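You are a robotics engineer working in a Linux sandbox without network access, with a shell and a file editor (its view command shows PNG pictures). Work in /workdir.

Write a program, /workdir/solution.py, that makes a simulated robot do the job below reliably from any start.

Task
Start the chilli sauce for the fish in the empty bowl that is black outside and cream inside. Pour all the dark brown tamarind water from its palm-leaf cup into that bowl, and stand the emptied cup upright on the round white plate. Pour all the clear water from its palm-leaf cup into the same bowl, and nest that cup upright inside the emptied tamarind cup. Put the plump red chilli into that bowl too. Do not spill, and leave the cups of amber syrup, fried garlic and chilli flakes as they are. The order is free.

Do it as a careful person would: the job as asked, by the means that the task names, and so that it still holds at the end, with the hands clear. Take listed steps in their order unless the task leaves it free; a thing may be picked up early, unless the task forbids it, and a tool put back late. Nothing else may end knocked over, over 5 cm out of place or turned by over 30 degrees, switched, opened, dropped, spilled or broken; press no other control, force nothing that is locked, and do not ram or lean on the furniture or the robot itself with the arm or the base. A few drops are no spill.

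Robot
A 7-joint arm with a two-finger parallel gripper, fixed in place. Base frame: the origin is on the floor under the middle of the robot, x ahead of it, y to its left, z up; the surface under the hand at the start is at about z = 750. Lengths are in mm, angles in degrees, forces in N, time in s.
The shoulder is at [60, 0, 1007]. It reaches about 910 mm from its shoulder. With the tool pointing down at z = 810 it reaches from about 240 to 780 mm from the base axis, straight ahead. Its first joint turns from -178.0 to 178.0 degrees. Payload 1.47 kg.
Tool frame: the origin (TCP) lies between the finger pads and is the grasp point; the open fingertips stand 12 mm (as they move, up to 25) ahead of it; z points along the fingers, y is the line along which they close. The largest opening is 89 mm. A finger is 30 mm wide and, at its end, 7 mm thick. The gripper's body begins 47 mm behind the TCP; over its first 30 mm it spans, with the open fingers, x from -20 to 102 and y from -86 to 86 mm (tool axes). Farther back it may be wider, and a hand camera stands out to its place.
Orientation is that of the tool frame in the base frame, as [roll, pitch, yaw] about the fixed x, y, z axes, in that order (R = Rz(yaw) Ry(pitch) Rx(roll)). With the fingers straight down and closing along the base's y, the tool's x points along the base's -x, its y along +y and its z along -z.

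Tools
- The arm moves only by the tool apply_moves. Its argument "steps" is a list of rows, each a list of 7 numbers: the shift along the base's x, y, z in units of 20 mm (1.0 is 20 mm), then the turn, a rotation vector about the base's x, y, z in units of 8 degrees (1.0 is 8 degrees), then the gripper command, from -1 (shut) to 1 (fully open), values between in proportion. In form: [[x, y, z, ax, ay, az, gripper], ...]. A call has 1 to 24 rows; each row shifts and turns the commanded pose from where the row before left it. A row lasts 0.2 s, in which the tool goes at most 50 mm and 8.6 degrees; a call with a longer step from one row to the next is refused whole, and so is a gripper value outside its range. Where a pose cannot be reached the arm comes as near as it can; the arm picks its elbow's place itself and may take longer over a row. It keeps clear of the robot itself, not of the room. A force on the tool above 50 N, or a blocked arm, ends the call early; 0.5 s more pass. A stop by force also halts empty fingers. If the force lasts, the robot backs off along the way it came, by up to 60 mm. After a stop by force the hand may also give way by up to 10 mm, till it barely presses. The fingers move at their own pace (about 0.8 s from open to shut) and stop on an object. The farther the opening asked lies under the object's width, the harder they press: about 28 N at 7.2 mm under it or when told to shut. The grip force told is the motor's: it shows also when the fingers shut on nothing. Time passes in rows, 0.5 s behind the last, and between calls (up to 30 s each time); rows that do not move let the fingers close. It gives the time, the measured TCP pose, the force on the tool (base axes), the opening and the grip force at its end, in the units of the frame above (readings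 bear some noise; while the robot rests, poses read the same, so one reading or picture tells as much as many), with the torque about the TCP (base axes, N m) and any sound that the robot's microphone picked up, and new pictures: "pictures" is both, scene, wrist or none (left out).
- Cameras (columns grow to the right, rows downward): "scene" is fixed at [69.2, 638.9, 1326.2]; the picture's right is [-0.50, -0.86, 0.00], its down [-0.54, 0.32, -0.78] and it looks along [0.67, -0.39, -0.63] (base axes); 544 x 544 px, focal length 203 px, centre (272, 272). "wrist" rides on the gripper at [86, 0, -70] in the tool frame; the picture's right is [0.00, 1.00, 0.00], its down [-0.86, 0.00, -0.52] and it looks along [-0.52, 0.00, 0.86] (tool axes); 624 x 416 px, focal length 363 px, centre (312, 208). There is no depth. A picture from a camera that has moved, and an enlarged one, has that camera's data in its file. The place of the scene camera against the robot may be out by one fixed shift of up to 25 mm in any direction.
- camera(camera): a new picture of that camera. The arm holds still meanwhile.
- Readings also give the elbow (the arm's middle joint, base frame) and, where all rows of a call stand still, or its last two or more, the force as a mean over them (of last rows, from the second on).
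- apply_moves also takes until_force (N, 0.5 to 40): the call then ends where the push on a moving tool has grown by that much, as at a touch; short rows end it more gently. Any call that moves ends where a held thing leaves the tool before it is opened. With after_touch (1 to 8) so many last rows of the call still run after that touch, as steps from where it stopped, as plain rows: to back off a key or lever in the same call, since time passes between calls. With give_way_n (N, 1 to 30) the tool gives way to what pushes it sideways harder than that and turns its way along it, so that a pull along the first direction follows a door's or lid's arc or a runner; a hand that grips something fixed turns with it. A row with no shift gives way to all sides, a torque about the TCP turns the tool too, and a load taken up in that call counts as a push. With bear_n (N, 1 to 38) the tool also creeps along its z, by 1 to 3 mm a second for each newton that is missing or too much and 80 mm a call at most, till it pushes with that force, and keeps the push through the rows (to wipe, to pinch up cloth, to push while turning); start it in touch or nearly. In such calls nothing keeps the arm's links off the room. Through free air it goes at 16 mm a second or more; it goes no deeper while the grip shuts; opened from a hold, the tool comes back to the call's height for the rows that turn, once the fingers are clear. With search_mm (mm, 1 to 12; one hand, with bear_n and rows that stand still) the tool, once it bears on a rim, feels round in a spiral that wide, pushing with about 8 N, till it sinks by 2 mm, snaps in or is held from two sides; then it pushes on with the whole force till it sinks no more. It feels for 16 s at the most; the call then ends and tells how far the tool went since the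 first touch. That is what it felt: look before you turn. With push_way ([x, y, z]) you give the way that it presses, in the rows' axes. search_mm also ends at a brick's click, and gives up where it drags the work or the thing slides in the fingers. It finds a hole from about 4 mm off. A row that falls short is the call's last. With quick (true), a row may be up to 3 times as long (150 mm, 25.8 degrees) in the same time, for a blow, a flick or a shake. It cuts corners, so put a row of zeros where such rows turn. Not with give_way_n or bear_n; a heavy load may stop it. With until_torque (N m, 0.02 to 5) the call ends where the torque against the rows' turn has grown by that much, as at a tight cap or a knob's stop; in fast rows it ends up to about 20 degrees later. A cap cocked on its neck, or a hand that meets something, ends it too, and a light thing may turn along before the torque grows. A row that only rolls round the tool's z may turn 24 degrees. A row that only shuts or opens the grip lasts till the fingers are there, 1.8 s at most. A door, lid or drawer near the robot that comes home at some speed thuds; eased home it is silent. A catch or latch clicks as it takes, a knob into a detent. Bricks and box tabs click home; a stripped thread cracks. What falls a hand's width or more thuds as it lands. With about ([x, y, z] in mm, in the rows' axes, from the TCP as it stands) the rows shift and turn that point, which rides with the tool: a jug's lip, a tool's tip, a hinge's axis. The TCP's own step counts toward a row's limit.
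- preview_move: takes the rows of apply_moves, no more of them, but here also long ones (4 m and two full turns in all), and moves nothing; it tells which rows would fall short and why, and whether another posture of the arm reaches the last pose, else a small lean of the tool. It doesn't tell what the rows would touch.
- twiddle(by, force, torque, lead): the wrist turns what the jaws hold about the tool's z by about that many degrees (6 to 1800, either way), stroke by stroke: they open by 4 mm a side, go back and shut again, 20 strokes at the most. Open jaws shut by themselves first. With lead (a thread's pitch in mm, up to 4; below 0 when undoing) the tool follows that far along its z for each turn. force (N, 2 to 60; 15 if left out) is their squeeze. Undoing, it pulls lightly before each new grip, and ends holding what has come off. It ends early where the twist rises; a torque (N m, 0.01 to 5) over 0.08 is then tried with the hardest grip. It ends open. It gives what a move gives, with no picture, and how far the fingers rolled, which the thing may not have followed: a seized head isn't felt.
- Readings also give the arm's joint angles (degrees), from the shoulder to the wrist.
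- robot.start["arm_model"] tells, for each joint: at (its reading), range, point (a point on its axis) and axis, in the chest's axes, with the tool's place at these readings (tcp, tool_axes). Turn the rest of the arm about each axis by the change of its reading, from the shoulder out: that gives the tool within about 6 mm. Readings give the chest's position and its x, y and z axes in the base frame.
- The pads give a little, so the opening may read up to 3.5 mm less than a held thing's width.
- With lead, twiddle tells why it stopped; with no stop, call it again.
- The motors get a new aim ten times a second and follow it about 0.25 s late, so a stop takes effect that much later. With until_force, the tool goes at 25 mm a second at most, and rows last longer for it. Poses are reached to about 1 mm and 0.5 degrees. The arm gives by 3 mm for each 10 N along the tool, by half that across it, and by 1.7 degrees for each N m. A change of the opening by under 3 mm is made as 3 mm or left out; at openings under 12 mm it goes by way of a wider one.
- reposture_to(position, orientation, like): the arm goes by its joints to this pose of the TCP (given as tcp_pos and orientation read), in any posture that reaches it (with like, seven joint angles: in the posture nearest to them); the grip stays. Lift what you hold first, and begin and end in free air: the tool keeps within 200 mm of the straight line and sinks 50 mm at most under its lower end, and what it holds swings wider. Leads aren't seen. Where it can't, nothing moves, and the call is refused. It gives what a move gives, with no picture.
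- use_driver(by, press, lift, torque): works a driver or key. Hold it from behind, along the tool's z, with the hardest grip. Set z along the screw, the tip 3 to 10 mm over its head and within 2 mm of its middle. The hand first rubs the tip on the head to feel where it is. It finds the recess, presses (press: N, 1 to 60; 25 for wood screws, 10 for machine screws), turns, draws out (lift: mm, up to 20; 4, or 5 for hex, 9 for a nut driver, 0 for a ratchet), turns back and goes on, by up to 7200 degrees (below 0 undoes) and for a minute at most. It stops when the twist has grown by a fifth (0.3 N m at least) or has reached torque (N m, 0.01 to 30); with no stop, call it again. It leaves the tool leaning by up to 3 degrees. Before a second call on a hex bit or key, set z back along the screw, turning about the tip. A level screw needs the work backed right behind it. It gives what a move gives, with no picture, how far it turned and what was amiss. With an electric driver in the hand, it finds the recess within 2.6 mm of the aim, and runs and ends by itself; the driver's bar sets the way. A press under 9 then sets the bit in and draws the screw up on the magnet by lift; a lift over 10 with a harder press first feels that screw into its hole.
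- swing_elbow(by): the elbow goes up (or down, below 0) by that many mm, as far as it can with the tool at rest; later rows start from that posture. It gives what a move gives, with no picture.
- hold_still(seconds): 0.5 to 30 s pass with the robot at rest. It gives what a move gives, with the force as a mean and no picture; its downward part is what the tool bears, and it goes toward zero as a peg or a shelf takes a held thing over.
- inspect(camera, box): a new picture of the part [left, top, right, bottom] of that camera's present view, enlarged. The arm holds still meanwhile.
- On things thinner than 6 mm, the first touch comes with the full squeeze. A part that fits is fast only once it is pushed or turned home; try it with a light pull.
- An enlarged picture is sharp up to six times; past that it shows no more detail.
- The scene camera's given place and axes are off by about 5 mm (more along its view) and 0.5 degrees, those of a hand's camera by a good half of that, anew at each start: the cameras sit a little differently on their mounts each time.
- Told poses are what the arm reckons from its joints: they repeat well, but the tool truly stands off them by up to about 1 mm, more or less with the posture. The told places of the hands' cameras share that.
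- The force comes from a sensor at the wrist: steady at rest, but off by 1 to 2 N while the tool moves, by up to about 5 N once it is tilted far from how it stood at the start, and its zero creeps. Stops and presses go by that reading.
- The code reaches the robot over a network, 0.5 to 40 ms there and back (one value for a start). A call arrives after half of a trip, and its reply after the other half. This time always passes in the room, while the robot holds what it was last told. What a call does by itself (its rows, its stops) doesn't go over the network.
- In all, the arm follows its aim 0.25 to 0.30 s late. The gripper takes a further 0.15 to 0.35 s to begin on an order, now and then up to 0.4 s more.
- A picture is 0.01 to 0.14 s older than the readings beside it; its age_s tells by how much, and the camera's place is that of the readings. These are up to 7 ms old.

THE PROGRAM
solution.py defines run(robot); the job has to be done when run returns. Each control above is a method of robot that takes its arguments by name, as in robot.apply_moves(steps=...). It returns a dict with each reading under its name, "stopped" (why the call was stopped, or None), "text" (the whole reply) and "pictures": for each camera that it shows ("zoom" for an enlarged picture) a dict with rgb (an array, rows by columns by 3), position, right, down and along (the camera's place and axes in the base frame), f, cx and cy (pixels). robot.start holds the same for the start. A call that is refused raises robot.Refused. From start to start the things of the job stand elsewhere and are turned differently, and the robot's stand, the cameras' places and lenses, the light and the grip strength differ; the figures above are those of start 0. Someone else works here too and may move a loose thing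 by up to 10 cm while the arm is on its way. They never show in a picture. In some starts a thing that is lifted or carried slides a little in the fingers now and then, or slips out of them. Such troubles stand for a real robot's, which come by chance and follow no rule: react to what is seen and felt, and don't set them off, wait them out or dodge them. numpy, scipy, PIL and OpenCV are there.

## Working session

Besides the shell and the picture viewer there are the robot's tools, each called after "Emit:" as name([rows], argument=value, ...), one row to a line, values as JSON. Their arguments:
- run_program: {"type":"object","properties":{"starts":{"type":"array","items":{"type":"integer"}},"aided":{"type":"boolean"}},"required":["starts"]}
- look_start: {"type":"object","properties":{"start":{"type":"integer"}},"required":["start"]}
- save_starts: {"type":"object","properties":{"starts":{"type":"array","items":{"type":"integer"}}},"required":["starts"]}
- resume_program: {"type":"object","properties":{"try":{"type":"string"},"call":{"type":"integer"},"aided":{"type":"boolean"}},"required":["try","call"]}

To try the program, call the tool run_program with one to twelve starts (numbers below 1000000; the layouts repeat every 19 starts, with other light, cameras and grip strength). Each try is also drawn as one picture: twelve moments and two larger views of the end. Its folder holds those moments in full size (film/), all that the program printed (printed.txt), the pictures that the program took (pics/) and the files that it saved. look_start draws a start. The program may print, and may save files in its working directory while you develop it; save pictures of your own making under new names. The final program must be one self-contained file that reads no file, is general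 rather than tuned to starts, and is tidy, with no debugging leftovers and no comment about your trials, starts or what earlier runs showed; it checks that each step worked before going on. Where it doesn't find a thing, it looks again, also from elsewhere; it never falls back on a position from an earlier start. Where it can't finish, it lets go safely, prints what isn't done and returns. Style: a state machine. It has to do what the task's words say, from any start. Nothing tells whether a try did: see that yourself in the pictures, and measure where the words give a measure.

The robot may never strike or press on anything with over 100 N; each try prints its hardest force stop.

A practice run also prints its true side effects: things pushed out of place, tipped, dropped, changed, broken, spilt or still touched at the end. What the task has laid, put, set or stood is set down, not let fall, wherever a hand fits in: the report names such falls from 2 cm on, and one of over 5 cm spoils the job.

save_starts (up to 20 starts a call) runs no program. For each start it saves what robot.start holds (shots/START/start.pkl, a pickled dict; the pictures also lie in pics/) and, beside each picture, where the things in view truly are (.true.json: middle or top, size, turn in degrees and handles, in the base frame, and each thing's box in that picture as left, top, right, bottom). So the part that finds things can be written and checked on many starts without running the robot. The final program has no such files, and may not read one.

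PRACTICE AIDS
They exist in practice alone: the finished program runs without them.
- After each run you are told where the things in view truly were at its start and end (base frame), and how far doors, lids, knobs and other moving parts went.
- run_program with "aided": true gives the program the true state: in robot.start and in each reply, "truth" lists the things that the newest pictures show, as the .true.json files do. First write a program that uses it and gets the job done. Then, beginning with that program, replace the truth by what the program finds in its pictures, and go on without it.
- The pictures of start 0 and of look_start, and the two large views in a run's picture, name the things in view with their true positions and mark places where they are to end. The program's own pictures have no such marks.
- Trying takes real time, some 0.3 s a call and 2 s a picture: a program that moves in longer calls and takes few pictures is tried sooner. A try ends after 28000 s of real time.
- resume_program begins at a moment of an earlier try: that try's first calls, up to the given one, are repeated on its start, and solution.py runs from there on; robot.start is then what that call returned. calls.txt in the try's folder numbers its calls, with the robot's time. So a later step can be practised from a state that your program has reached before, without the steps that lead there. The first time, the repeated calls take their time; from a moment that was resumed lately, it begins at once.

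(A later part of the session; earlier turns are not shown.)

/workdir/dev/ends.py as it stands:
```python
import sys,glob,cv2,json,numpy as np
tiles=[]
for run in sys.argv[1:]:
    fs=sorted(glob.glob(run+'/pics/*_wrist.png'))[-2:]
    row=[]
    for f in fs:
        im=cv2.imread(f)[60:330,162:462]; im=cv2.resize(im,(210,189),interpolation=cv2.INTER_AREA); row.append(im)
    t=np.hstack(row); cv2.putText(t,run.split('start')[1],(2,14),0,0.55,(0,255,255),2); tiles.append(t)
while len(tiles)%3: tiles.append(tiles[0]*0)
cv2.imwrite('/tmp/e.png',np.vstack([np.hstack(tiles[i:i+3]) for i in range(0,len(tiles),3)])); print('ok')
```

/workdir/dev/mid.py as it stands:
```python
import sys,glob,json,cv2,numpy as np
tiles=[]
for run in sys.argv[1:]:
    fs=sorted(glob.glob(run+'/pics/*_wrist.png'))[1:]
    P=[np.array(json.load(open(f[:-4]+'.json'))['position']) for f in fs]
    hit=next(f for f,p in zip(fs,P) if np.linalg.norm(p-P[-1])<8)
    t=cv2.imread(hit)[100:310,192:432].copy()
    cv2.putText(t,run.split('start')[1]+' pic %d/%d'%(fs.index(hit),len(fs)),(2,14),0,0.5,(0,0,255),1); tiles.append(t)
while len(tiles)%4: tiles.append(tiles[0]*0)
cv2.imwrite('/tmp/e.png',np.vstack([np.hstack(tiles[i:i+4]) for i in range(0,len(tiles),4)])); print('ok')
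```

View /tmp/e.png

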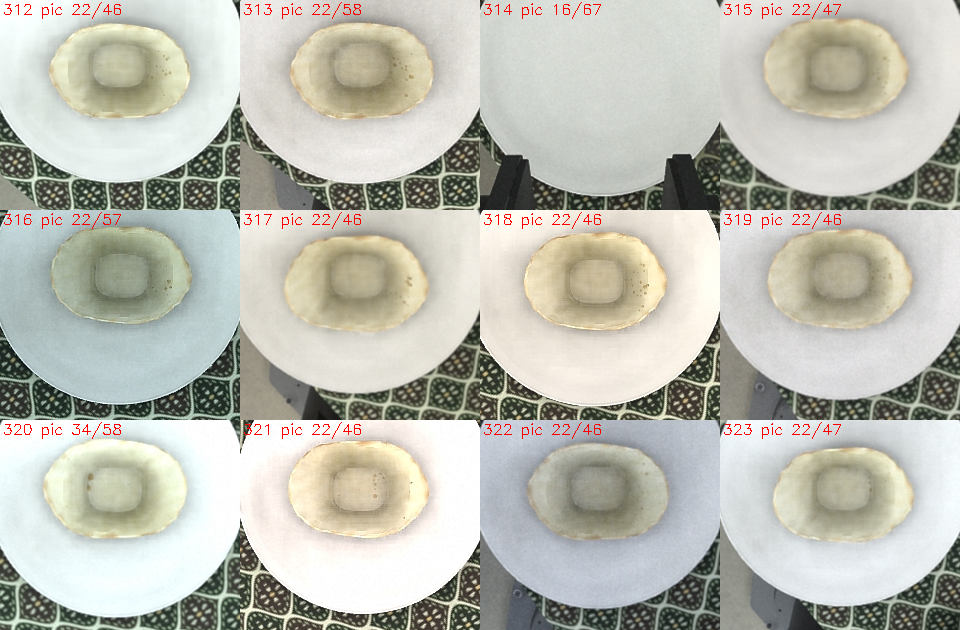

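Emit:
run_program(starts=[48211,90377,123456,271828,314159,402113,555001,618033,707106,811957,900210,987654])

```text
start 48211: the program ran to its end; ended at 311 s after 197 calls; force stops 0; side effects: none; picture: runs/058_start48211/film.png
truly, at the start (base frame, mm): tamarind cup middle [582.0, 274.0, 772.0], turned 2.0 degrees; cereal bowl middle [273.0, -92.0, 784.0], turned 97.0 degrees; side plate middle [359.0, 317.0, 760.0], turned -43.0 degrees; water cup middle [605.0, 148.0, 774.0], turned 16.0 degrees; plump red chilli middle [395.0, -233.0, 759.0], turned 138.0 degrees
truly, at the end (base frame, mm): tamarind cup middle [353.0, 322.0, 778.0], turned 136.0 degrees; cereal bowl middle [272.0, -90.0, 784.0], turned 99.0 degrees; side plate middle [359.0, 317.0, 760.0], turned -43.0 degrees; water cup middle [353.0, 321.0, 786.0], turned 137.0 degrees; plump red chilli middle [268.0, -91.0, 771.0], turned 148.0 degrees; palm syrup cup middle [662.0, 4.0, 770.0], turned -110.0 degrees
pour: the arm cannot tip the cup over the bowl
pour: the arm cannot tip the cup over the bowl
pour: the arm cannot tip the cup over the bowl
pour: the arm cannot tip the cup over the bowl

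start 90377: the program ran to its end; ended at 259 s after 161 calls; force stops 0; side effects: none; picture: runs/058_start90377/film.png
truly, at the start (base frame, mm): tamarind cup middle [512.0, 340.0, 772.0], turned -90.0 degrees; cereal bowl middle [433.0, 134.0, 784.0], turned -91.0 degrees; side plate middle [306.0, 334.0, 760.0], turned 86.0 degrees; water cup middle [549.0, -58.0, 774.0], turned -105.0 degrees; plump red chilli middle [392.0, -138.0, 759.0], turned 166.0 degrees
truly, at the end (base frame, mm): tamarind cup middle [306.0, 336.0, 778.0], turned -38.0 degrees; cereal bowl middle [433.0, 134.0, 784.0], turned -91.0 degrees; side plate middle [306.0, 334.0, 760.0], turned 86.0 degrees; water cup middle [305.0, 337.0, 786.0], turned -38.0 degrees; plump red chilli middle [429.0, 134.0, 771.0], turned -158.0 degrees; cap middle [637.0, 521.0, 1034.0], turned -90.0 degrees; garlic cup middle [626.0, 370.0, 770.0], turned 28.0 degrees; palm syrup cup middle [662.0, -46.0, 770.0], turned -110.0 degrees; small banana leaf middle [772.0, 255.0, 771.0], its own corners [[715.0, 347.0, 775.0], [714.0, 170.0, 774.0], [828.0, 165.0, 770.0], [838.0, 341.0, 770.0]], 100% lying open

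start 123456: the program ran to its end; ended at 222 s after 137 calls; force stops 0; side effects: none; picture: runs/058_start123456/film.png
truly, at the start (base frame, mm): tamarind cup middle [512.0, 340.0, 772.0], turned -90.0 degrees; cereal bowl middle [433.0, 134.0, 784.0], turned -91.0 degrees; side plate middle [306.0, 334.0, 760.0], turned 86.0 degrees; water cup middle [549.0, -58.0, 774.0], turned -105.0 degrees; plump red chilli middle [392.0, -138.0, 759.0], turned 166.0 degrees
truly, at the end (base frame, mm): tamarind cup middle [306.0, 336.0, 778.0], turned -39.0 degrees; cereal bowl middle [432.0, 133.0, 784.0], turned -92.0 degrees; side plate middle [306.0, 334.0, 760.0], turned 86.0 degrees; water cup middle [306.0, 336.0, 786.0], turned -39.0 degrees; plump red chilli middle [430.0, 132.0, 772.0], turned -165.0 degrees; cap middle [637.0, 521.0, 1034.0], turned -90.0 degrees; garlic cup middle [626.0, 370.0, 770.0], turned 28.0 degrees; palm syrup cup middle [662.0, -46.0, 770.0], turned -110.0 degrees; small banana leaf middle [772.0, 255.0, 771.0], its own corners [[715.0, 347.0, 775.0], [714.0, 170.0, 774.0], [828.0, 165.0, 770.0], [838.0, 341.0, 770.0]], 100% lying open

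start 271828: the program ran to its end; ended at 355 s after 242 calls; force stops 0; side effects: none; picture: runs/058_start271828/film.png
truly, at the start (base frame, mm): tamarind cup middle [597.0, 355.0, 772.0], turned 175.0 degrees; cereal bowl middle [378.0, 112.0, 784.0], turned -16.0 degrees; side plate middle [376.0, 445.0, 760.0], turned -143.0 degrees; water cup middle [573.0, 226.0, 774.0], turned -66.0 degrees; plump red chilli middle [590.0, -156.0, 759.0], turned 123.0 degrees
truly, at the end (base frame, mm): tamarind cup middle [378.0, 444.0, 778.0], turned -33.0 degrees; cereal bowl middle [378.0, 112.0, 784.0], turned -16.0 degrees; side plate middle [376.0, 445.0, 760.0], turned -143.0 degrees; water cup middle [377.0, 444.0, 786.0], turned -33.0 degrees; plump red chilli middle [374.0, 111.0, 771.0], turned -164.0 degrees; palm syrup cup middle [662.0, 54.0, 770.0], turned -110.0 degrees

start 314159: the program ran to its end; ended at 220 s after 137 calls; force stops 0; side effects: none; picture: runs/058_start314159/film.png
truly, at the start (base frame, mm): tamarind cup middle [512.0, 340.0, 772.0], turned -90.0 degrees; cereal bowl middle [433.0, 134.0, 784.0], turned -91.0 degrees; side plate middle [306.0, 334.0, 760.0], turned 86.0 degrees; water cup middle [549.0, -58.0, 774.0], turned -105.0 degrees; plump red chilli middle [392.0, -138.0, 759.0], turned 166.0 degrees
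truly, at the end (base frame, mm): tamarind cup middle [309.0, 333.0, 778.0], turned -34.0 degrees; cereal bowl middle [433.0, 134.0, 784.0], turned -91.0 degrees; side plate middle [306.0, 334.0, 760.0], turned 86.0 degrees; water cup middle [309.0, 333.0, 786.0], turned -34.0 degrees; plump red chilli middle [430.0, 132.0, 771.0], turned -164.0 degrees; cap middle [637.0, 521.0, 1034.0], turned -90.0 degrees; garlic cup middle [626.0, 370.0, 770.0], turned 28.0 degrees; palm syrup cup middle [662.0, -46.0, 770.0], turned -110.0 degrees; small banana leaf middle [772.0, 255.0, 771.0], its own corners [[715.0, 347.0, 775.0], [714.0, 170.0, 774.0], [828.0, 165.0, 770.0], [838.0, 341.0, 770.0]], 100% lying open

start 402113: the program ran to its end; ended at 225 s after 140 calls; force stops 0; side effects: none; picture: runs/058_start402113/film.png
truly, at the start (base frame, mm): tamarind cup middle [459.0, 210.0, 772.0], turned -173.0 degrees; cereal bowl middle [449.0, 13.0, 784.0], turned 94.0 degrees; side plate middle [492.0, 531.0, 760.0], turned 98.0 degrees; water cup middle [608.0, 141.0, 774.0], turned -175.0 degrees; plump red chilli middle [554.0, -182.0, 759.0], turned -130.0 degrees; cap middle [687.0, 521.0, 1034.0], turned -90.0 degrees
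truly, at the end (base frame, mm): tamarind cup middle [495.0, 531.0, 778.0], turned -40.0 degrees; cereal bowl middle [448.0, 13.0, 784.0], turned 94.0 degrees; side plate middle [492.0, 531.0, 760.0], turned 98.0 degrees; water cup middle [494.0, 531.0, 786.0], turned -40.0 degrees; plump red chilli middle [446.0, 13.0, 771.0], turned 178.0 degrees; cap middle [687.0, 521.0, 1034.0], turned -90.0 degrees; garlic cup middle [676.0, 370.0, 770.0], turned 28.0 degrees; palm syrup cup middle [712.0, -46.0, 770.0], turned -110.0 degrees

start 555001: the program ran to its end; ended at 239 s after 150 calls; force stops 0; side effects: none; picture: runs/058_start555001/film.png
truly, at the start (base frame, mm): tamarind cup middle [622.0, 344.0, 772.0], turned -124.0 degrees; cereal bowl middle [345.0, 179.0, 784.0], turned -176.0 degrees; side plate middle [473.0, 538.0, 760.0], turned 92.0 degrees; water cup middle [597.0, 61.0, 774.0], turned 86.0 degrees; plump red chilli middle [346.0, -114.0, 759.0], turned 15.0 degrees
truly, at the end (base frame, mm): tamarind cup middle [473.0, 539.0, 778.0], turned -34.0 degrees; cereal bowl middle [345.0, 179.0, 784.0], turned -176.0 degrees; side plate middle [473.0, 538.0, 760.0], turned 92.0 degrees; water cup middle [472.0, 539.0, 786.0], turned -37.0 degrees; plump red chilli middle [350.0, 177.0, 771.0], turned 40.0 degrees; palm syrup cup middle [712.0, 54.0, 770.0], turned -110.0 degrees

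start 618033: the program ran to its end; ended at 262 s after 171 calls; force stops 0; side effects: none; picture: runs/058_start618033/film.png
truly, at the start (base frame, mm): tamarind cup middle [620.0, 214.0, 772.0], turned 5.0 degrees; cereal bowl middle [321.0, -62.0, 784.0], turned -139.0 degrees; side plate middle [405.0, 219.0, 760.0], turned 116.0 degrees; water cup middle [542.0, 16.0, 774.0], turned 175.0 degrees; plump red chilli middle [592.0, -196.0, 759.0], turned -4.0 degrees; cap middle [637.0, 521.0, 1034.0], turned -90.0 degrees
truly, at the end (base frame, mm): tamarind cup middle [405.0, 219.0, 778.0], turned 124.0 degrees; cereal bowl middle [321.0, -62.0, 784.0], turned -139.0 degrees; side plate middle [405.0, 219.0, 760.0], turned 116.0 degrees; water cup middle [405.0, 219.0, 786.0], turned 125.0 degrees; plump red chilli middle [323.0, -63.0, 771.0], turned -7.0 degrees; cap middle [637.0, 521.0, 1034.0], turned -90.0 degrees; garlic cup middle [626.0, 370.0, 770.0], turned 28.0 degrees; palm syrup cup middle [662.0, -46.0, 770.0], turned -110.0 degrees; small banana leaf middle [772.0, 255.0, 771.0], its own corners [[715.0, 347.0, 775.0], [714.0, 170.0, 774.0], [828.0, 165.0, 770.0], [838.0, 341.0, 770.0]], 100% lying open

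start 707106: the program ran to its end; ended at 240 s after 146 calls; force stops 0; side effects: none; picture: runs/058_start707106/film.png
truly, at the start (base frame, mm): tamarind cup middle [573.0, 274.0, 772.0], turned 153.0 degrees; cereal bowl middle [327.0, 159.0, 784.0], turned 151.0 degrees; side plate middle [309.0, 516.0, 760.0], turned 42.0 degrees; water cup middle [522.0, 136.0, 774.0], turned -27.0 degrees; plump red chilli middle [558.0, -259.0, 759.0], turned -98.0 degrees; cap middle [637.0, 571.0, 1034.0], turned -90.0 degrees; fish sauce bottle middle [637.0, 571.0, 895.0], turned -90.0 degrees; garlic cup middle [625.0, 420.0, 770.0], turned 28.0 degrees
truly, at the end (base frame, mm): tamarind cup middle [310.0, 515.0, 778.0], turned -23.0 degrees; cereal bowl middle [327.0, 159.0, 784.0], turned 152.0 degrees; side plate middle [309.0, 516.0, 760.0], turned 42.0 degrees; water cup middle [309.0, 515.0, 786.0], turned -23.0 degrees; plump red chilli middle [330.0, 157.0, 772.0], turned 34.0 degrees; palm syrup cup middle [662.0, 4.0, 770.0], turned -110.0 degrees; cap middle [637.0, 571.0, 1034.0], turned -90.0 degrees

start 811957: the program ran to its end; ended at 300 s after 195 calls; force stops 0; side effects: none; picture: runs/058_start811957/film.png
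truly, at the start (base frame, mm): tamarind cup middle [622.0, 344.0, 772.0], turned -124.0 degrees; cereal bowl middle [345.0, 179.0, 784.0], turned -176.0 degrees; side plate middle [473.0, 538.0, 760.0], turned 92.0 degrees; water cup middle [597.0, 61.0, 774.0], turned 86.0 degrees; plump red chilli middle [346.0, -114.0, 759.0], turned 15.0 degrees
truly, at the end (base frame, mm): tamarind cup middle [471.0, 541.0, 778.0], turned 141.0 degrees; cereal bowl middle [345.0, 179.0, 784.0], turned -176.0 degrees; side plate middle [473.0, 538.0, 760.0], turned 92.0 degrees; water cup middle [471.0, 541.0, 786.0], turned 140.0 degrees; plump red chilli middle [349.0, 179.0, 771.0], turned 37.0 degrees; palm syrup cup middle [712.0, 54.0, 770.0], turned -110.0 degrees
stand: apply_moves was refused (row 1 steps farther than a row can; nothing moved)

start 900210: the program ran to its end; ended at 230 s after 143 calls; force stops 0; side effects: none; picture: runs/058_start900210/film.png
truly, at the start (base frame, mm): tamarind cup middle [655.0, 228.0, 772.0], turned -20.0 degrees; cereal bowl middle [473.0, -12.0, 784.0], turned -148.0 degrees; side plate middle [382.0, 294.0, 760.0], turned -132.0 degrees; water cup middle [630.0, 112.0, 774.0], turned -104.0 degrees; plump red chilli middle [420.0, -189.0, 759.0], turned -58.0 degrees
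truly, at the end (base frame, mm): tamarind cup middle [374.0, 292.0, 778.0], turned 129.0 degrees; cereal bowl middle [473.0, -12.0, 784.0], turned -148.0 degrees; side plate middle [382.0, 294.0, 760.0], turned -132.0 degrees; water cup middle [374.0, 291.0, 786.0], turned 129.0 degrees; plump red chilli middle [476.0, -12.0, 771.0], turned 4.0 degrees; garlic cup middle [675.0, 370.0, 770.0], turned 28.0 degrees; palm syrup cup middle [712.0, -46.0, 770.0], turned -110.0 degrees

start 987654: the program ran to its end; ended at 232 s after 143 calls; force stops 0; side effects: none; picture: runs/058_start987654/film.png
truly, at the start (base frame, mm): tamarind cup middle [633.0, 312.0, 772.0], turned -104.0 degrees; cereal bowl middle [479.0, 3.0, 784.0], turned 106.0 degrees; side plate middle [311.0, 399.0, 760.0], turned 117.0 degrees; water cup middle [496.0, 272.0, 774.0], turned -84.0 degrees; plump red chilli middle [314.0, -289.0, 759.0], turned -107.0 degrees
truly, at the end (base frame, mm): tamarind cup middle [314.0, 398.0, 778.0], turned -32.0 degrees; cereal bowl middle [479.0, 3.0, 784.0], turned 106.0 degrees; side plate middle [311.0, 399.0, 760.0], turned 117.0 degrees; water cup middle [314.0, 399.0, 786.0], turned -31.0 degrees; plump red chilli middle [482.0, 0.0, 771.0], turned 1.0 degrees; palm syrup cup middle [662.0, 4.0, 770.0], turned -110.0 degrees; cap middle [637.0, 571.0, 1034.0], turned -90.0 degrees
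```

```bash
cd /workdir && cmp solution.py dev/final_v2.py && echo same && wc -l solution.py && ls runs | tail -5 && python3 dev/ends.py runs/058_* && cp /tmp/e.png /tmp/e1.png && python3 dev/mid.py runs/058_* && cp /tmp/e.png /tmp/e2.png
```

```text
same
1299 solution.py
058_start707106
058_start811957
058_start900210
058_start90377
058_start987654
ok
ok
```

```bash
cd /workdir && cat solution.py | sed -n 1,520p
```

```text
"""Start the chilli sauce: chilli, tamarind water and clear water go into the bowl, the cups onto the plate.

Lengths are in mm, angles in degrees, places in the base frame. The job is the state machine `Job`.
"""
from collections import Counter
from dataclasses import dataclass, replace

import cv2
import numpy as np
from scipy import ndimage
from scipy.optimize import least_squares
from scipy.spatial.transform import Rotation

TABLE = 750.0
WORK_AREA = (150.0, 790.0, -480.0, 780.0)       # x from, x to, y from, y to

CAMERA = np.array([86.0, 0.0, -70.0])           # the wrist camera in the tool frame
CAMERA_LEAN = 31.0
OPEN = 89.0
DOWN = np.diag([-1.0, 1.0, -1.0])               # fingers down, camera behind the heading
UP = np.array([0.0, 0.0, 1.0])


# ---------------------------------------------------------------- geometry

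def wrap(angle):
    return (angle + 180.0) % 360.0 - 180.0


def turn(yaw, pitch=0.0, roll=0.0):
    return Rotation.from_euler("ZXY", [yaw, roll, pitch], degrees=True).as_matrix()


def heading(yaw):
    return np.array([np.cos(np.radians(yaw)), np.sin(np.radians(yaw)), 0.0])


def apart(a, b):
    return float(np.hypot(a[0] - b[0], a[1] - b[1]))


def tip_length(opening):
    """How far the fingertips stand ahead of the TCP."""
    return float(np.interp(opening, [15, 45, 59, 75, OPEN], [25.1, 23.4, 21.0, 17.0, 12.3]))


# ---------------------------------------------------------------- the things

@dataclass(frozen=True, eq=False)
class Shape:
    """A vessel, known by its rim: points round it, counter-clockwise, from the middle of its foot."""
    rim: np.ndarray
    round: bool

    @property
    def length(self):
        return float(np.ptp(self.rim[:, 0]))

    @property
    def width(self):
        return float(np.ptp(self.rim[:, 1]))

    @property
    def height(self):
        return float(self.rim[:, 2].mean())


def round_shape(radius, height):
    return Shape(np.array([heading(a) * radius + UP * height for a in range(0, 360, 4)]), True)


def boat_shape(*scale):
    """A palm-leaf cup: a boat with its low end toward +x and its high end toward -x."""
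    side = np.array([(51, 0, 33.8), (49.2, 8.1, 33.8), (44.9, 16, 33.3), (39, 24, 31.8), (29.2, 31.1, 30.7),
                     (15.2, 35, 30.7), (0, 35.6, 30.6), (-15, 34.5, 30.3), (-29, 31, 32), (-39.5, 24.3, 36.6),
                     (-45.5, 16.1, 41.5), (-48.9, 8, 43.7), (-50.2, 0, 44.1)])
    loop = np.vstack([side, side[-2::-1] * (1, -1, 1)])
    steps = np.arange(0, len(loop) - 1, 1 / 3)
    return Shape(np.stack([np.interp(steps, range(len(loop)), c) for c in loop.T], 1) * scale, False)


SHAPES = {
    "bowl": round_shape(74.3, 67.0),
    "plate": round_shape(100.2, 19.0),
    "tamarind": boat_shape(1.0, 1.0, 1.0),
    "water": boat_shape(0.923, 0.922, 1.09),
    "syrup": boat_shape(1.173, 1.187, 0.93),
    "garlic": boat_shape(0.923, 0.922, 0.93),
}

GRIP_WIDTH = {"tamarind": 64.0, "water": 59.0, "chilli": 19.0}
GRIP_HEIGHT = {"tamarind": 25.0, "water": 27.0, "chilli": 27.5}     # of the TCP over the thing's foot
NEST_GRIP_HEIGHT = 46.0                         # keeps the fingertips above the lower cup's rim
PLATE_FLOOR = TABLE + 6.5
NEST_FLOOR = PLATE_FLOOR + 5.2
OBSTACLES = {                                   # radius and top of a cylinder round the thing
    "bowl": (76.0, 819.0), "plate": (100.0, 771.0), "bottle": (50.0, 1050.0),
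    "tamarind": (46.0, 795.0), "water": (43.0, 799.0), "syrup": (54.0, 792.0), "garlic": (43.0, 792.0),
}


@dataclass
class Thing:
    """Something seen: where its foot is, which way it points and how well the picture bears that out."""
    kind: str
    at: np.ndarray
    yaw: float = 0.0
    support: float = 1.0
    seen: float = 1.0

    def points(self, local):
        return local @ turn(self.yaw).T + self.at


# ---------------------------------------------------------------- seeing

class View:
    """A picture with its camera, and the parts of it that the hand hides."""

    def __init__(self, picture, mount_error):
        self.rgb = cv2.GaussianBlur(picture["rgb"].astype(np.float32), (0, 0), 0.7)
        self.told_eye = np.array(picture["position"], float)
        self.told_axes = np.array([picture[k] for k in ("right", "down", "along")], float)
        self.f = picture["f"]
        self.centre = np.array([picture["cx"], picture["cy"]]) - 0.5
        self.hidden = np.zeros(self.rgb.shape[:2], np.uint8)
        self.remount(mount_error)

    def remount(self, error):
        """Allow for the camera sitting off on its mount: a shift and a turn, both in its own axes."""
        self.eye = self.told_eye + error[:3] @ self.told_axes
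        self.axes = Rotation.from_rotvec(error[3:], degrees=True).as_matrix() @ self.told_axes

    def depth(self, points):
        return np.maximum((points - self.eye) @ self.axes[2], 1.0)

    def project(self, points):
        return (points - self.eye) @ self.axes[:2].T * (self.f / self.depth(points))[..., None] + self.centre

    def on_level(self, uv, z):
        rays = np.c_[(uv - self.centre) / self.f, np.ones(len(uv))] @ self.axes
        return self.eye + rays * ((z - self.eye[2]) / rays[:, 2:])

    def silhouette(self, points):
        hull = cv2.convexHull(self.project(points).round().astype(np.int32))
        return cv2.fillConvexPoly(np.zeros_like(self.hidden), hull, 1)

    def hide(self, points, margin=3):
        self.hidden |= cv2.dilate(self.silhouette(points), disc(2 * margin))

    def pixels(self, image, uv):
        """The image at these pixel places; NaN where they are hidden or outside the picture."""
        uv = np.ascontiguousarray(uv, np.float32)
        grid = uv.reshape(len(uv), -1, 2)
        values = cv2.remap(image, grid, None, cv2.INTER_LINEAR)
        unseen = cv2.remap(self.hidden, grid, None, cv2.INTER_NEAREST, borderValue=1)
        values[unseen > 0] = np.nan
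        return values.reshape(uv.shape[:-1] + image.shape[2:])

    def colours(self, points):
        values = self.pixels(self.rgb, self.project(points))
        return values[np.isfinite(values[..., 0])]

    def plan(self, image, z, area, step):
        """The image as seen from straight above in the plane at height z, and the place of each cell."""
        x, y = np.meshgrid(np.arange(area[0], area[1], step), np.arange(area[2], area[3], step), indexing="ij")
        places = np.stack([x, y, np.full_like(x, z)], -1)
        return self.pixels(image, self.project(places)), places

    def paleness(self):
        """High on the cream and white things, low on the cloth."""
        pale = self.rgb[..., :2].min(-1)
        return pale / max(float(np.percentile(pale, 97)), 1.0)

    def yellowness(self):
        """High on palm leaf, low on white china and on the cloth."""
        smooth = cv2.GaussianBlur(self.rgb, (0, 0), 0.8)
        return 4.0 * (smooth[..., :2].min(-1) - smooth[..., 2]) / (smooth.max(-1) + 40)

    def contrast(self, foot):
        """The image in which a vessel with its foot at this height stands out."""
        return self.paleness() if foot == TABLE else self.yellowness()

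    def redness(self):
        return np.log((self.rgb[..., 0] + 12) / (self.rgb[..., 1] + 12))


def around(place, reach):
    return place[0] - reach, place[0] + reach, place[1] - reach, place[1] + reach


def disc(size):
    size = 2 * int(size / 2) + 1
    return cv2.getStructuringElement(cv2.MORPH_ELLIPSE, (size, size))


def matching_spots(first, second, reach):
    """Pixel places of the same spots of the tablecloth in two views, which disagree by less than reach."""
    step, patch = 1.25, 22
    play = int(reach / step)
    plans = [view.plan(view.rgb[..., 1].copy(), TABLE, WORK_AREA, step) for view in (first, second)]
    (a, places), (b, _) = plans
    here, there = [], []
    for i in range(patch + play, a.shape[0] - patch - play, 30):
        for j in range(patch + play, a.shape[1] - patch - play, 30):
            spot = a[i - patch:i + patch + 1, j - patch:j + patch + 1]
            field = b[i - patch - play:i + patch + play + 1, j - patch - play:j + patch + play + 1]
            if not np.isfinite(spot.sum() + field.sum()) or np.abs(np.diff(spot)).mean() < 4:
                continue
            match = cv2.matchTemplate(field, spot, cv2.TM_CCOEFF_NORMED)
            u, v = np.unravel_index(match.argmax(), match.shape)
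            if match[u, v] < 0.7 or min(u, v) == 0 or max(u, v) == 2 * play:
                continue
            fine = [(c[0] - c[2]) / (2 * (c[0] - 2 * c[1] + c[2]) - 1e-9)
                    for c in (match[u - 1:u + 2, v], match[u, v - 1:v + 2])]
            here.append(places[i, j])
            there.append(places[i, j] + np.r_[(np.add((u, v), fine) - play) * step, 0])
    return first.project(np.reshape(here, (-1, 3))), second.project(np.reshape(there, (-1, 3)))


def measure_mount_error(views):
    """The wrist camera's mounting error that makes these views agree about the most spots of the tablecloth.

    The cloth's pattern repeats, so the search is narrow and begins from several guesses.
    """
    usual = np.array([3.0, 3.0, 3.0, 0.3, 0.3, 0.3])

    def remount(error):
        for view in views:
            view.remount(error)

    def misses(error, pairs):
        remount(error)
        gaps = [(a.on_level(ua, TABLE) - b.on_level(ub, TABLE))[:, :2].ravel() for a, b, ua, ub in pairs]
        return np.concatenate(gaps + [error / usual])

    def settle(error):
        for reach in (16.0, 8.0):
            remount(error)
            pairs = [(a, b, *matching_spots(a, b, reach)) for i, a in enumerate(views) for b in views[i + 1:]]
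            error = least_squares(misses, error, loss="soft_l1", f_scale=0.5, x_scale=usual, args=(pairs,)).x
        return int(np.sum(np.abs(misses(error, pairs)) < 0.6)), error

    guesses = [np.array([x, y, 0.0, 0.0, 0.0, 0.0]) for x, y in ((0, 0), (6, 6), (6, -6), (-6, 6), (-6, -6))]
    error = max(map(settle, guesses), key=lambda outcome: outcome[0])[1]
    remount(error)
    return error


def likely_places(view, image, shape, foot, area, most):
    """Rough (x, y, yaw) of places where the image is high just inside the shape's rim and low just outside."""
    step = 4.0 if shape.round else 2.5
    border = shape.length / 2 + 14
    plan, places = view.plan(image, foot + shape.height, np.add(area, [-border, border] * 2), step)
    seen = np.isfinite(plan).astype(np.float32)
    plan = cv2.morphologyEx(np.nan_to_num(plan, nan=9.0), cv2.MORPH_OPEN, disc(3)) * seen
    half = int(border / step)
    yaws = [0] if shape.round else range(0, 180, 15)
    scores = []
    for yaw in yaws:
        mask = np.zeros((2 * half + 1,) * 2, np.uint8)
        outline = (shape.rim @ turn(yaw).T)[:, 1::-1] / step + half
        cv2.fillPoly(mask, [(outline * 16).astype(np.int32)], 1, shift=4)
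        inset = (ndimage.distance_transform_edt(mask) - ndimage.distance_transform_edt(1 - mask)) * step
        means, shares = [], []
        for band in ((inset > 0) & (inset <= 9), (inset < 0) & (inset >= -9)):
            kernel = band.astype(np.float32) / band.sum()
            shares.append(cv2.filter2D(seen, -1, kernel, borderType=cv2.BORDER_CONSTANT))
            means.append(cv2.filter2D(plan, -1, kernel, borderType=cv2.BORDER_CONSTANT) / (shares[-1] + 0.05))
        scores.append((means[0] - means[1]) * (np.minimum(*shares) > (0.25 if shape.round else 0.5)))
    top = np.max(scores, 0)
    peaks = np.argwhere((top == ndimage.maximum_filter(top, int(40 / step))) & (top > 0.1))
    peaks = sorted(map(tuple, peaks), key=lambda cell: -top[cell])[:most]
    return [(*places[cell][:2], yaws[int(np.argmax([s[cell] for s in scores]))]) for cell in peaks]


def fit_outline(view, image, outline, guess, spans, slack=1e3):
    """Move outline(parameters) onto the edges where the image falls off outward.

    Returns the parameters, the share of the visible outline that lies on an edge, and the visible share.
    """
    guess = fitted = np.array(guess, float)
    for span in spans:
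        points = outline(fitted)
        uv = view.project(points)
        scale = (view.f / view.depth(points))[:, None]
        along = np.roll(uv, -1, 0) - np.roll(uv, 1, 0)
        along /= np.linalg.norm(along, axis=1, keepdims=True) + 1e-9
        out = along[:, ::-1] * (-1, 1)
        pitch, side = 0.25, int(np.clip(span, 2.0, 4.0) / 0.25)
        offsets = np.arange(-int(span / pitch) - side, int(span / pitch) + side + 1) * pitch
        line = uv[:, None] + (out * scale)[:, None] * offsets[:, None]
        profile = np.mean([view.pixels(image, line + (along * scale * s)[:, None]) for s in (-1.2, 0, 1.2)], 0)
        visible = np.isfinite(profile).all(1)
        taper = np.linspace(0.3, 1.0, side)
        kernel = np.r_[taper, 0, -taper[::-1]] / taper.sum()
        fall = ndimage.correlate1d(np.nan_to_num(profile), kernel, axis=1)[:, side:-side]
        offsets = offsets[side:-side]
        pick = np.argmax(fall * np.exp(-0.5 * (offsets / span) ** 2), 1)
        edge = visible & (fall[np.arange(len(pick)), pick] > 0.07) & (np.abs(offsets[pick]) < span - pitch)
        if edge.sum() < 10:
            return fitted, 0.0, float(visible.mean())
        target = uv + out * scale * offsets[pick][:, None]

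        def misses(parameters):
            off = ((view.project(outline(parameters)) - target) * out / scale).sum(1)
            return np.r_[off[edge], (parameters - guess) / slack]

        fitted = least_squares(misses, fitted, loss="cauchy", f_scale=max(span / 4, 0.6), max_nfev=12).x
    on_edge = np.exp(-0.5 * (misses(fitted)[:edge.sum()] / (0.6 * spans[-1])) ** 2)
    return fitted, float(on_edge.sum() / visible.sum()), float(visible.mean())


def refit(view, image, thing):
    """The thing, moved to where its rim fits the picture best."""
    shape, foot = SHAPES[thing.kind], thing.at[2]
    spans = (9.0, 5.0, 3.5) if shape.round else (7.0, 4.0, 2.5, 2.0)
    (x, y, yaw), support, seen = fit_outline(
        view, image, lambda p: shape.rim @ turn(p[2]).T + (p[0], p[1], foot), (*thing.at[:2], thing.yaw), spans)
    return Thing(thing.kind, np.array([x, y, foot]), wrap(yaw), support, seen)


def fit_vessel(view, image, kind, foot, guess):
    """The vessel of this kind that fits best near the guess (x, y, yaw), whichever way it points."""
    fits = []
    for turns in [(0,)] if SHAPES[kind].round else [(0, 180), (25, 205, -25, 155)]:
        fits += [refit(view, image, Thing(kind, np.array([*guess[:2], foot]), guess[2] + more)) for more in turns]
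        fit = max(fits, key=lambda thing: thing.support)
        if not 0.3 < fit.support < 0.85:
            break
    return fit


def cup_contents(view, cup):
    """What a cup holds, from the colour in its middle as a share of its wall's colour; None if hidden."""
    rim = SHAPES[cup.kind].rim
    wall = view.colours(cup.points(rim * (0.88, 0.88, 0.9)))
    middle = view.colours(cup.points(np.vstack([rim * (s, s, 0) + UP * 16 for s in (0.1, 0.2, 0.3, 0.38)])))
    if len(wall) < 10 or len(middle) < 150:
        return None
    cream = np.percentile(wall, 70, axis=0)
    red, green, blue = np.median(middle, 0) / cream
    grain = np.median(np.abs(middle[4:, 1] - middle[:-4, 1])) / cream[1]
    if cream[:2].min() < 0.4 * np.percentile(view.rgb[::4, ::4, 1], 97):
        return None
    if grain > 0.035:
        return "garlic"
    if red < 0.55 and green < 0.85 * red + 0.07:
        return "tamarind"
    if blue < 0.85 * red:
        return "syrup"
    return "water" if blue > 1.02 * red and green < 0.9 else "nothing"


def find_cups(view, area):
    """The cups that stand on the table in this area, each named after what it holds."""
    image = view.paleness()
    cups = []
    for guess in likely_places(view, image, SHAPES["tamarind"], TABLE, area, 8):
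        cup = fit_vessel(view, image, "tamarind", TABLE, guess)
        contents = cup_contents(view, cup)
        if contents in SHAPES:
            cup = fit_vessel(view, image, contents, TABLE, (*cup.at[:2], cup.yaw))
            if cup.support > 0.7 and cup.seen > 0.55 and cup_contents(view, cup) == contents:
                cups.append(cup)
    return cups


def find_dishes(view, kind, area):
    """Bowls or plates in this area: a round rim of the right size with a pale, even lining."""
    image = view.paleness()
    shape = SHAPES[kind]
    dishes = []
    for guess in likely_places(view, image, shape, TABLE, area, 3):
        dish = fit_vessel(view, image, kind, TABLE, guess)
        lining = view.pixels(image, view.project(dish.points(shape.rim * (0.9, 0.9, 1.0))))
        lining = lining[np.isfinite(lining)]
        if dish.support > 0.87 and dish.seen > 0.35 and len(lining) and np.percentile(lining, 20) > 0.5:
            dishes.append(dish)
    return dishes


def find_emptied_cups(view, kind, foot, area):
    """Cups of this kind with nothing dark in them that stand at this height, on the cloth or on the plate."""
    image = view.contrast(foot)
    cups = [fit_vessel(view, image, kind, foot, guess)
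            for guess in likely_places(view, image, SHAPES[kind], foot, area, 4)]
    return [cup for cup in cups
            if cup.support > 0.7 and cup.seen > 0.55 and cup_contents(view, cup) in ("nothing", "water")]


def holds_liquid(view, rim, pose):
    """Whether the lower wall of a held cup, on the side that faces the camera, is tinted or darkened."""
    far = rim[rim[:, 0] > 10]
    lower, upper = (view.colours(pose.points(far * scale)) for scale in ((0.56, 0.6, 0.3), (0.85, 0.85, 0.8)))
    if not (len(lower) and len(upper)):
        return False
    red, green, blue = np.median(lower, 0) / np.median(upper, 0)
    return bool(blue > 1.06 * red or green < 0.47)


def gap_share(view, cup):
    """How much of a cup's rim has the dark gap inside it that a nested cup leaves."""
    rim = SHAPES[cup.kind].rim
    rings = np.stack([cup.points(rim * (s, s, 1.0)) for s in np.linspace(0.78, 1.0, 16)])
    shade = view.pixels(view.paleness(), view.project(rings))
    return float(np.mean(shade.min(0) < 0.7 * np.nanpercentile(shade, 80, axis=0)))


def likeness(before, after, points, grain):
    """How well the markings within these points match in a later picture from the same hand, from 0 to 1.

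    A grain of 1 notices a shift by a millimetre; coarser ones overlook more.
    """
    play = 6 * (grain - 1)
    inner = np.s_[play:before.hidden.shape[0] - play, play:before.hidden.shape[1] - play]
    mask = cv2.erode(before.silhouette(points) & (1 - before.hidden), disc(10 * grain)).astype(np.float32)
    shades = [np.log(view.rgb[..., 1] + 10) for view in (before, after)]
    then, now = (cv2.GaussianBlur(shade, (0, 0), grain) - cv2.GaussianBlur(shade, (0, 0), 3 * grain)
                 for shade in shades)
    return float(cv2.matchTemplate(now, then[inner], cv2.TM_CCORR_NORMED, mask=mask[inner]).max())


def is_bare(view, place, reach):
    """Whether only tablecloth shows round this place."""
    plan, places = view.plan(view.paleness(), TABLE + 10, around(place, reach), 2.5)
    near = np.linalg.norm(places[..., :2] - place[:2], axis=-1) < reach
    solid = cv2.morphologyEx(np.nan_to_num(plan, nan=1.0), cv2.MORPH_OPEN, disc(7))
    return bool(solid[near].max() < 0.55)


def blobs(view, mask, z):
    """Each patch of a mask as points on the level z, with its area in square mm."""
    labels, _ = ndimage.label(mask & (view.hidden == 0))
    for index, box in enumerate(ndimage.find_objects(labels), 1):
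        rows, columns = np.nonzero(labels[box] == index)
        if len(rows) > 25:
            points = view.on_level(np.c_[columns + box[1].start, rows + box[0].start], z)
            depth = view.depth(points)
            yield points, float(np.sum(depth ** 3) / view.f ** 2 / abs(view.eye[2] - z))


def inside(area, place):
    return area[0] <= place[0] <= area[1] and area[2] <= place[1] <= area[3]


def red_mask(view):
    red = (view.redness() > 0.85) & (view.rgb[..., 2] > 0.75 * view.rgb[..., 1])
    return ndimage.binary_fill_holes(cv2.morphologyEx(red.astype(np.uint8), cv2.MORPH_CLOSE, disc(5)))


def find_chillies(view, area, foot=TABLE):
    """Plump red chillies in this area, each by the middle of its body and the way it runs there."""
    chillies = []
    for points, size in blobs(view, red_mask(view), foot + 9.0):
        middle = points.mean(0)
        flat = points[:, :2] - middle[:2]
        way = np.linalg.eigh(flat.T @ flat)[1][:, 1]
        along = flat @ way
        waist = np.abs(along) < 13
        if not (inside(area, middle) and 55 < np.ptp(along) < 100 and 650 < size < 1700 and waist.any()):
            continue
        across = flat @ (-way[1], way[0])
        slope, offset = np.polyfit(along[waist], across[waist], 1)
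        if 12 < size / np.ptp(along) < 22 and np.ptp(across[waist]) < 30:
            yaw = np.degrees(np.arctan2(way[1], way[0]) + np.arctan(slope))
            chillies.append(Thing("chilli", middle + (-way[1] * offset, way[0] * offset, -9.0), yaw, seen=size / 1200))
    return chillies


def find_bottles(view):
    """The tall sauce bottle, by the purple band of its label (its purple cap shows farther from the camera)."""
    white = np.percentile(view.rgb.reshape(-1, 3), 97, axis=0)
    red, green, blue = np.moveaxis((view.rgb + 10) / white, -1, 0)
    purple = ((blue > 1.15 * green) & (blue > 1.1 * red) & (red > 0.93 * green)).astype(np.uint8)
    bottles = []
    for points, size in blobs(view, cv2.morphologyEx(purple, cv2.MORPH_CLOSE, disc(9)) > 0, TABLE + 70):
        label = points.mean(0)
        if size > 150 and inside(WORK_AREA, label):
            behind = (label - view.eye) * (1, 1, 0)
            bottles.append(Thing("bottle", label + 25 * behind / np.linalg.norm(behind) - 70 * UP, seen=size / 1000))
    return sorted(bottles, key=lambda bottle: apart(bottle.at, view.eye))[:1]


def chilli_shows_in(view, bowl):
    patches = blobs(view, red_mask(view), TABLE + 20)
    return sum(size for points, size in patches if apart(points.mean(0), bowl.at) < 50) > 250


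def fits_better(view, first, second):
    """Whether the first of two guesses at a held cup's points covers more palm leaf than the second."""
    masks = [view.silhouette(points) > 0 for points in (first, second)]
    leaf = cv2.morphologyEx(view.yellowness() * view.paleness(), cv2.MORPH_OPEN, disc(7))
    return bool(leaf[masks[0] & ~masks[1]].mean() > leaf[masks[1] & ~masks[0]].mean())


def best(things):
    return max(things, key=lambda thing: thing.support * (1 + thing.seen), default=None)


# ---------------------------------------------------------------- moving

class Setback(Exception):
    """A step did not work out; the state machine decides how to go on."""


class Dropped(Setback):
    """The held thing has left the fingers."""


@dataclass(frozen=True, eq=False)
class Pose:
    """Place and attitude of the hand or of what it holds. A positive pitch dips the end at the heading."""
    at: np.ndarray
    yaw: float
    pitch: float = 0.0
    roll: float = 0.0

    @property
    def axes(self):
```

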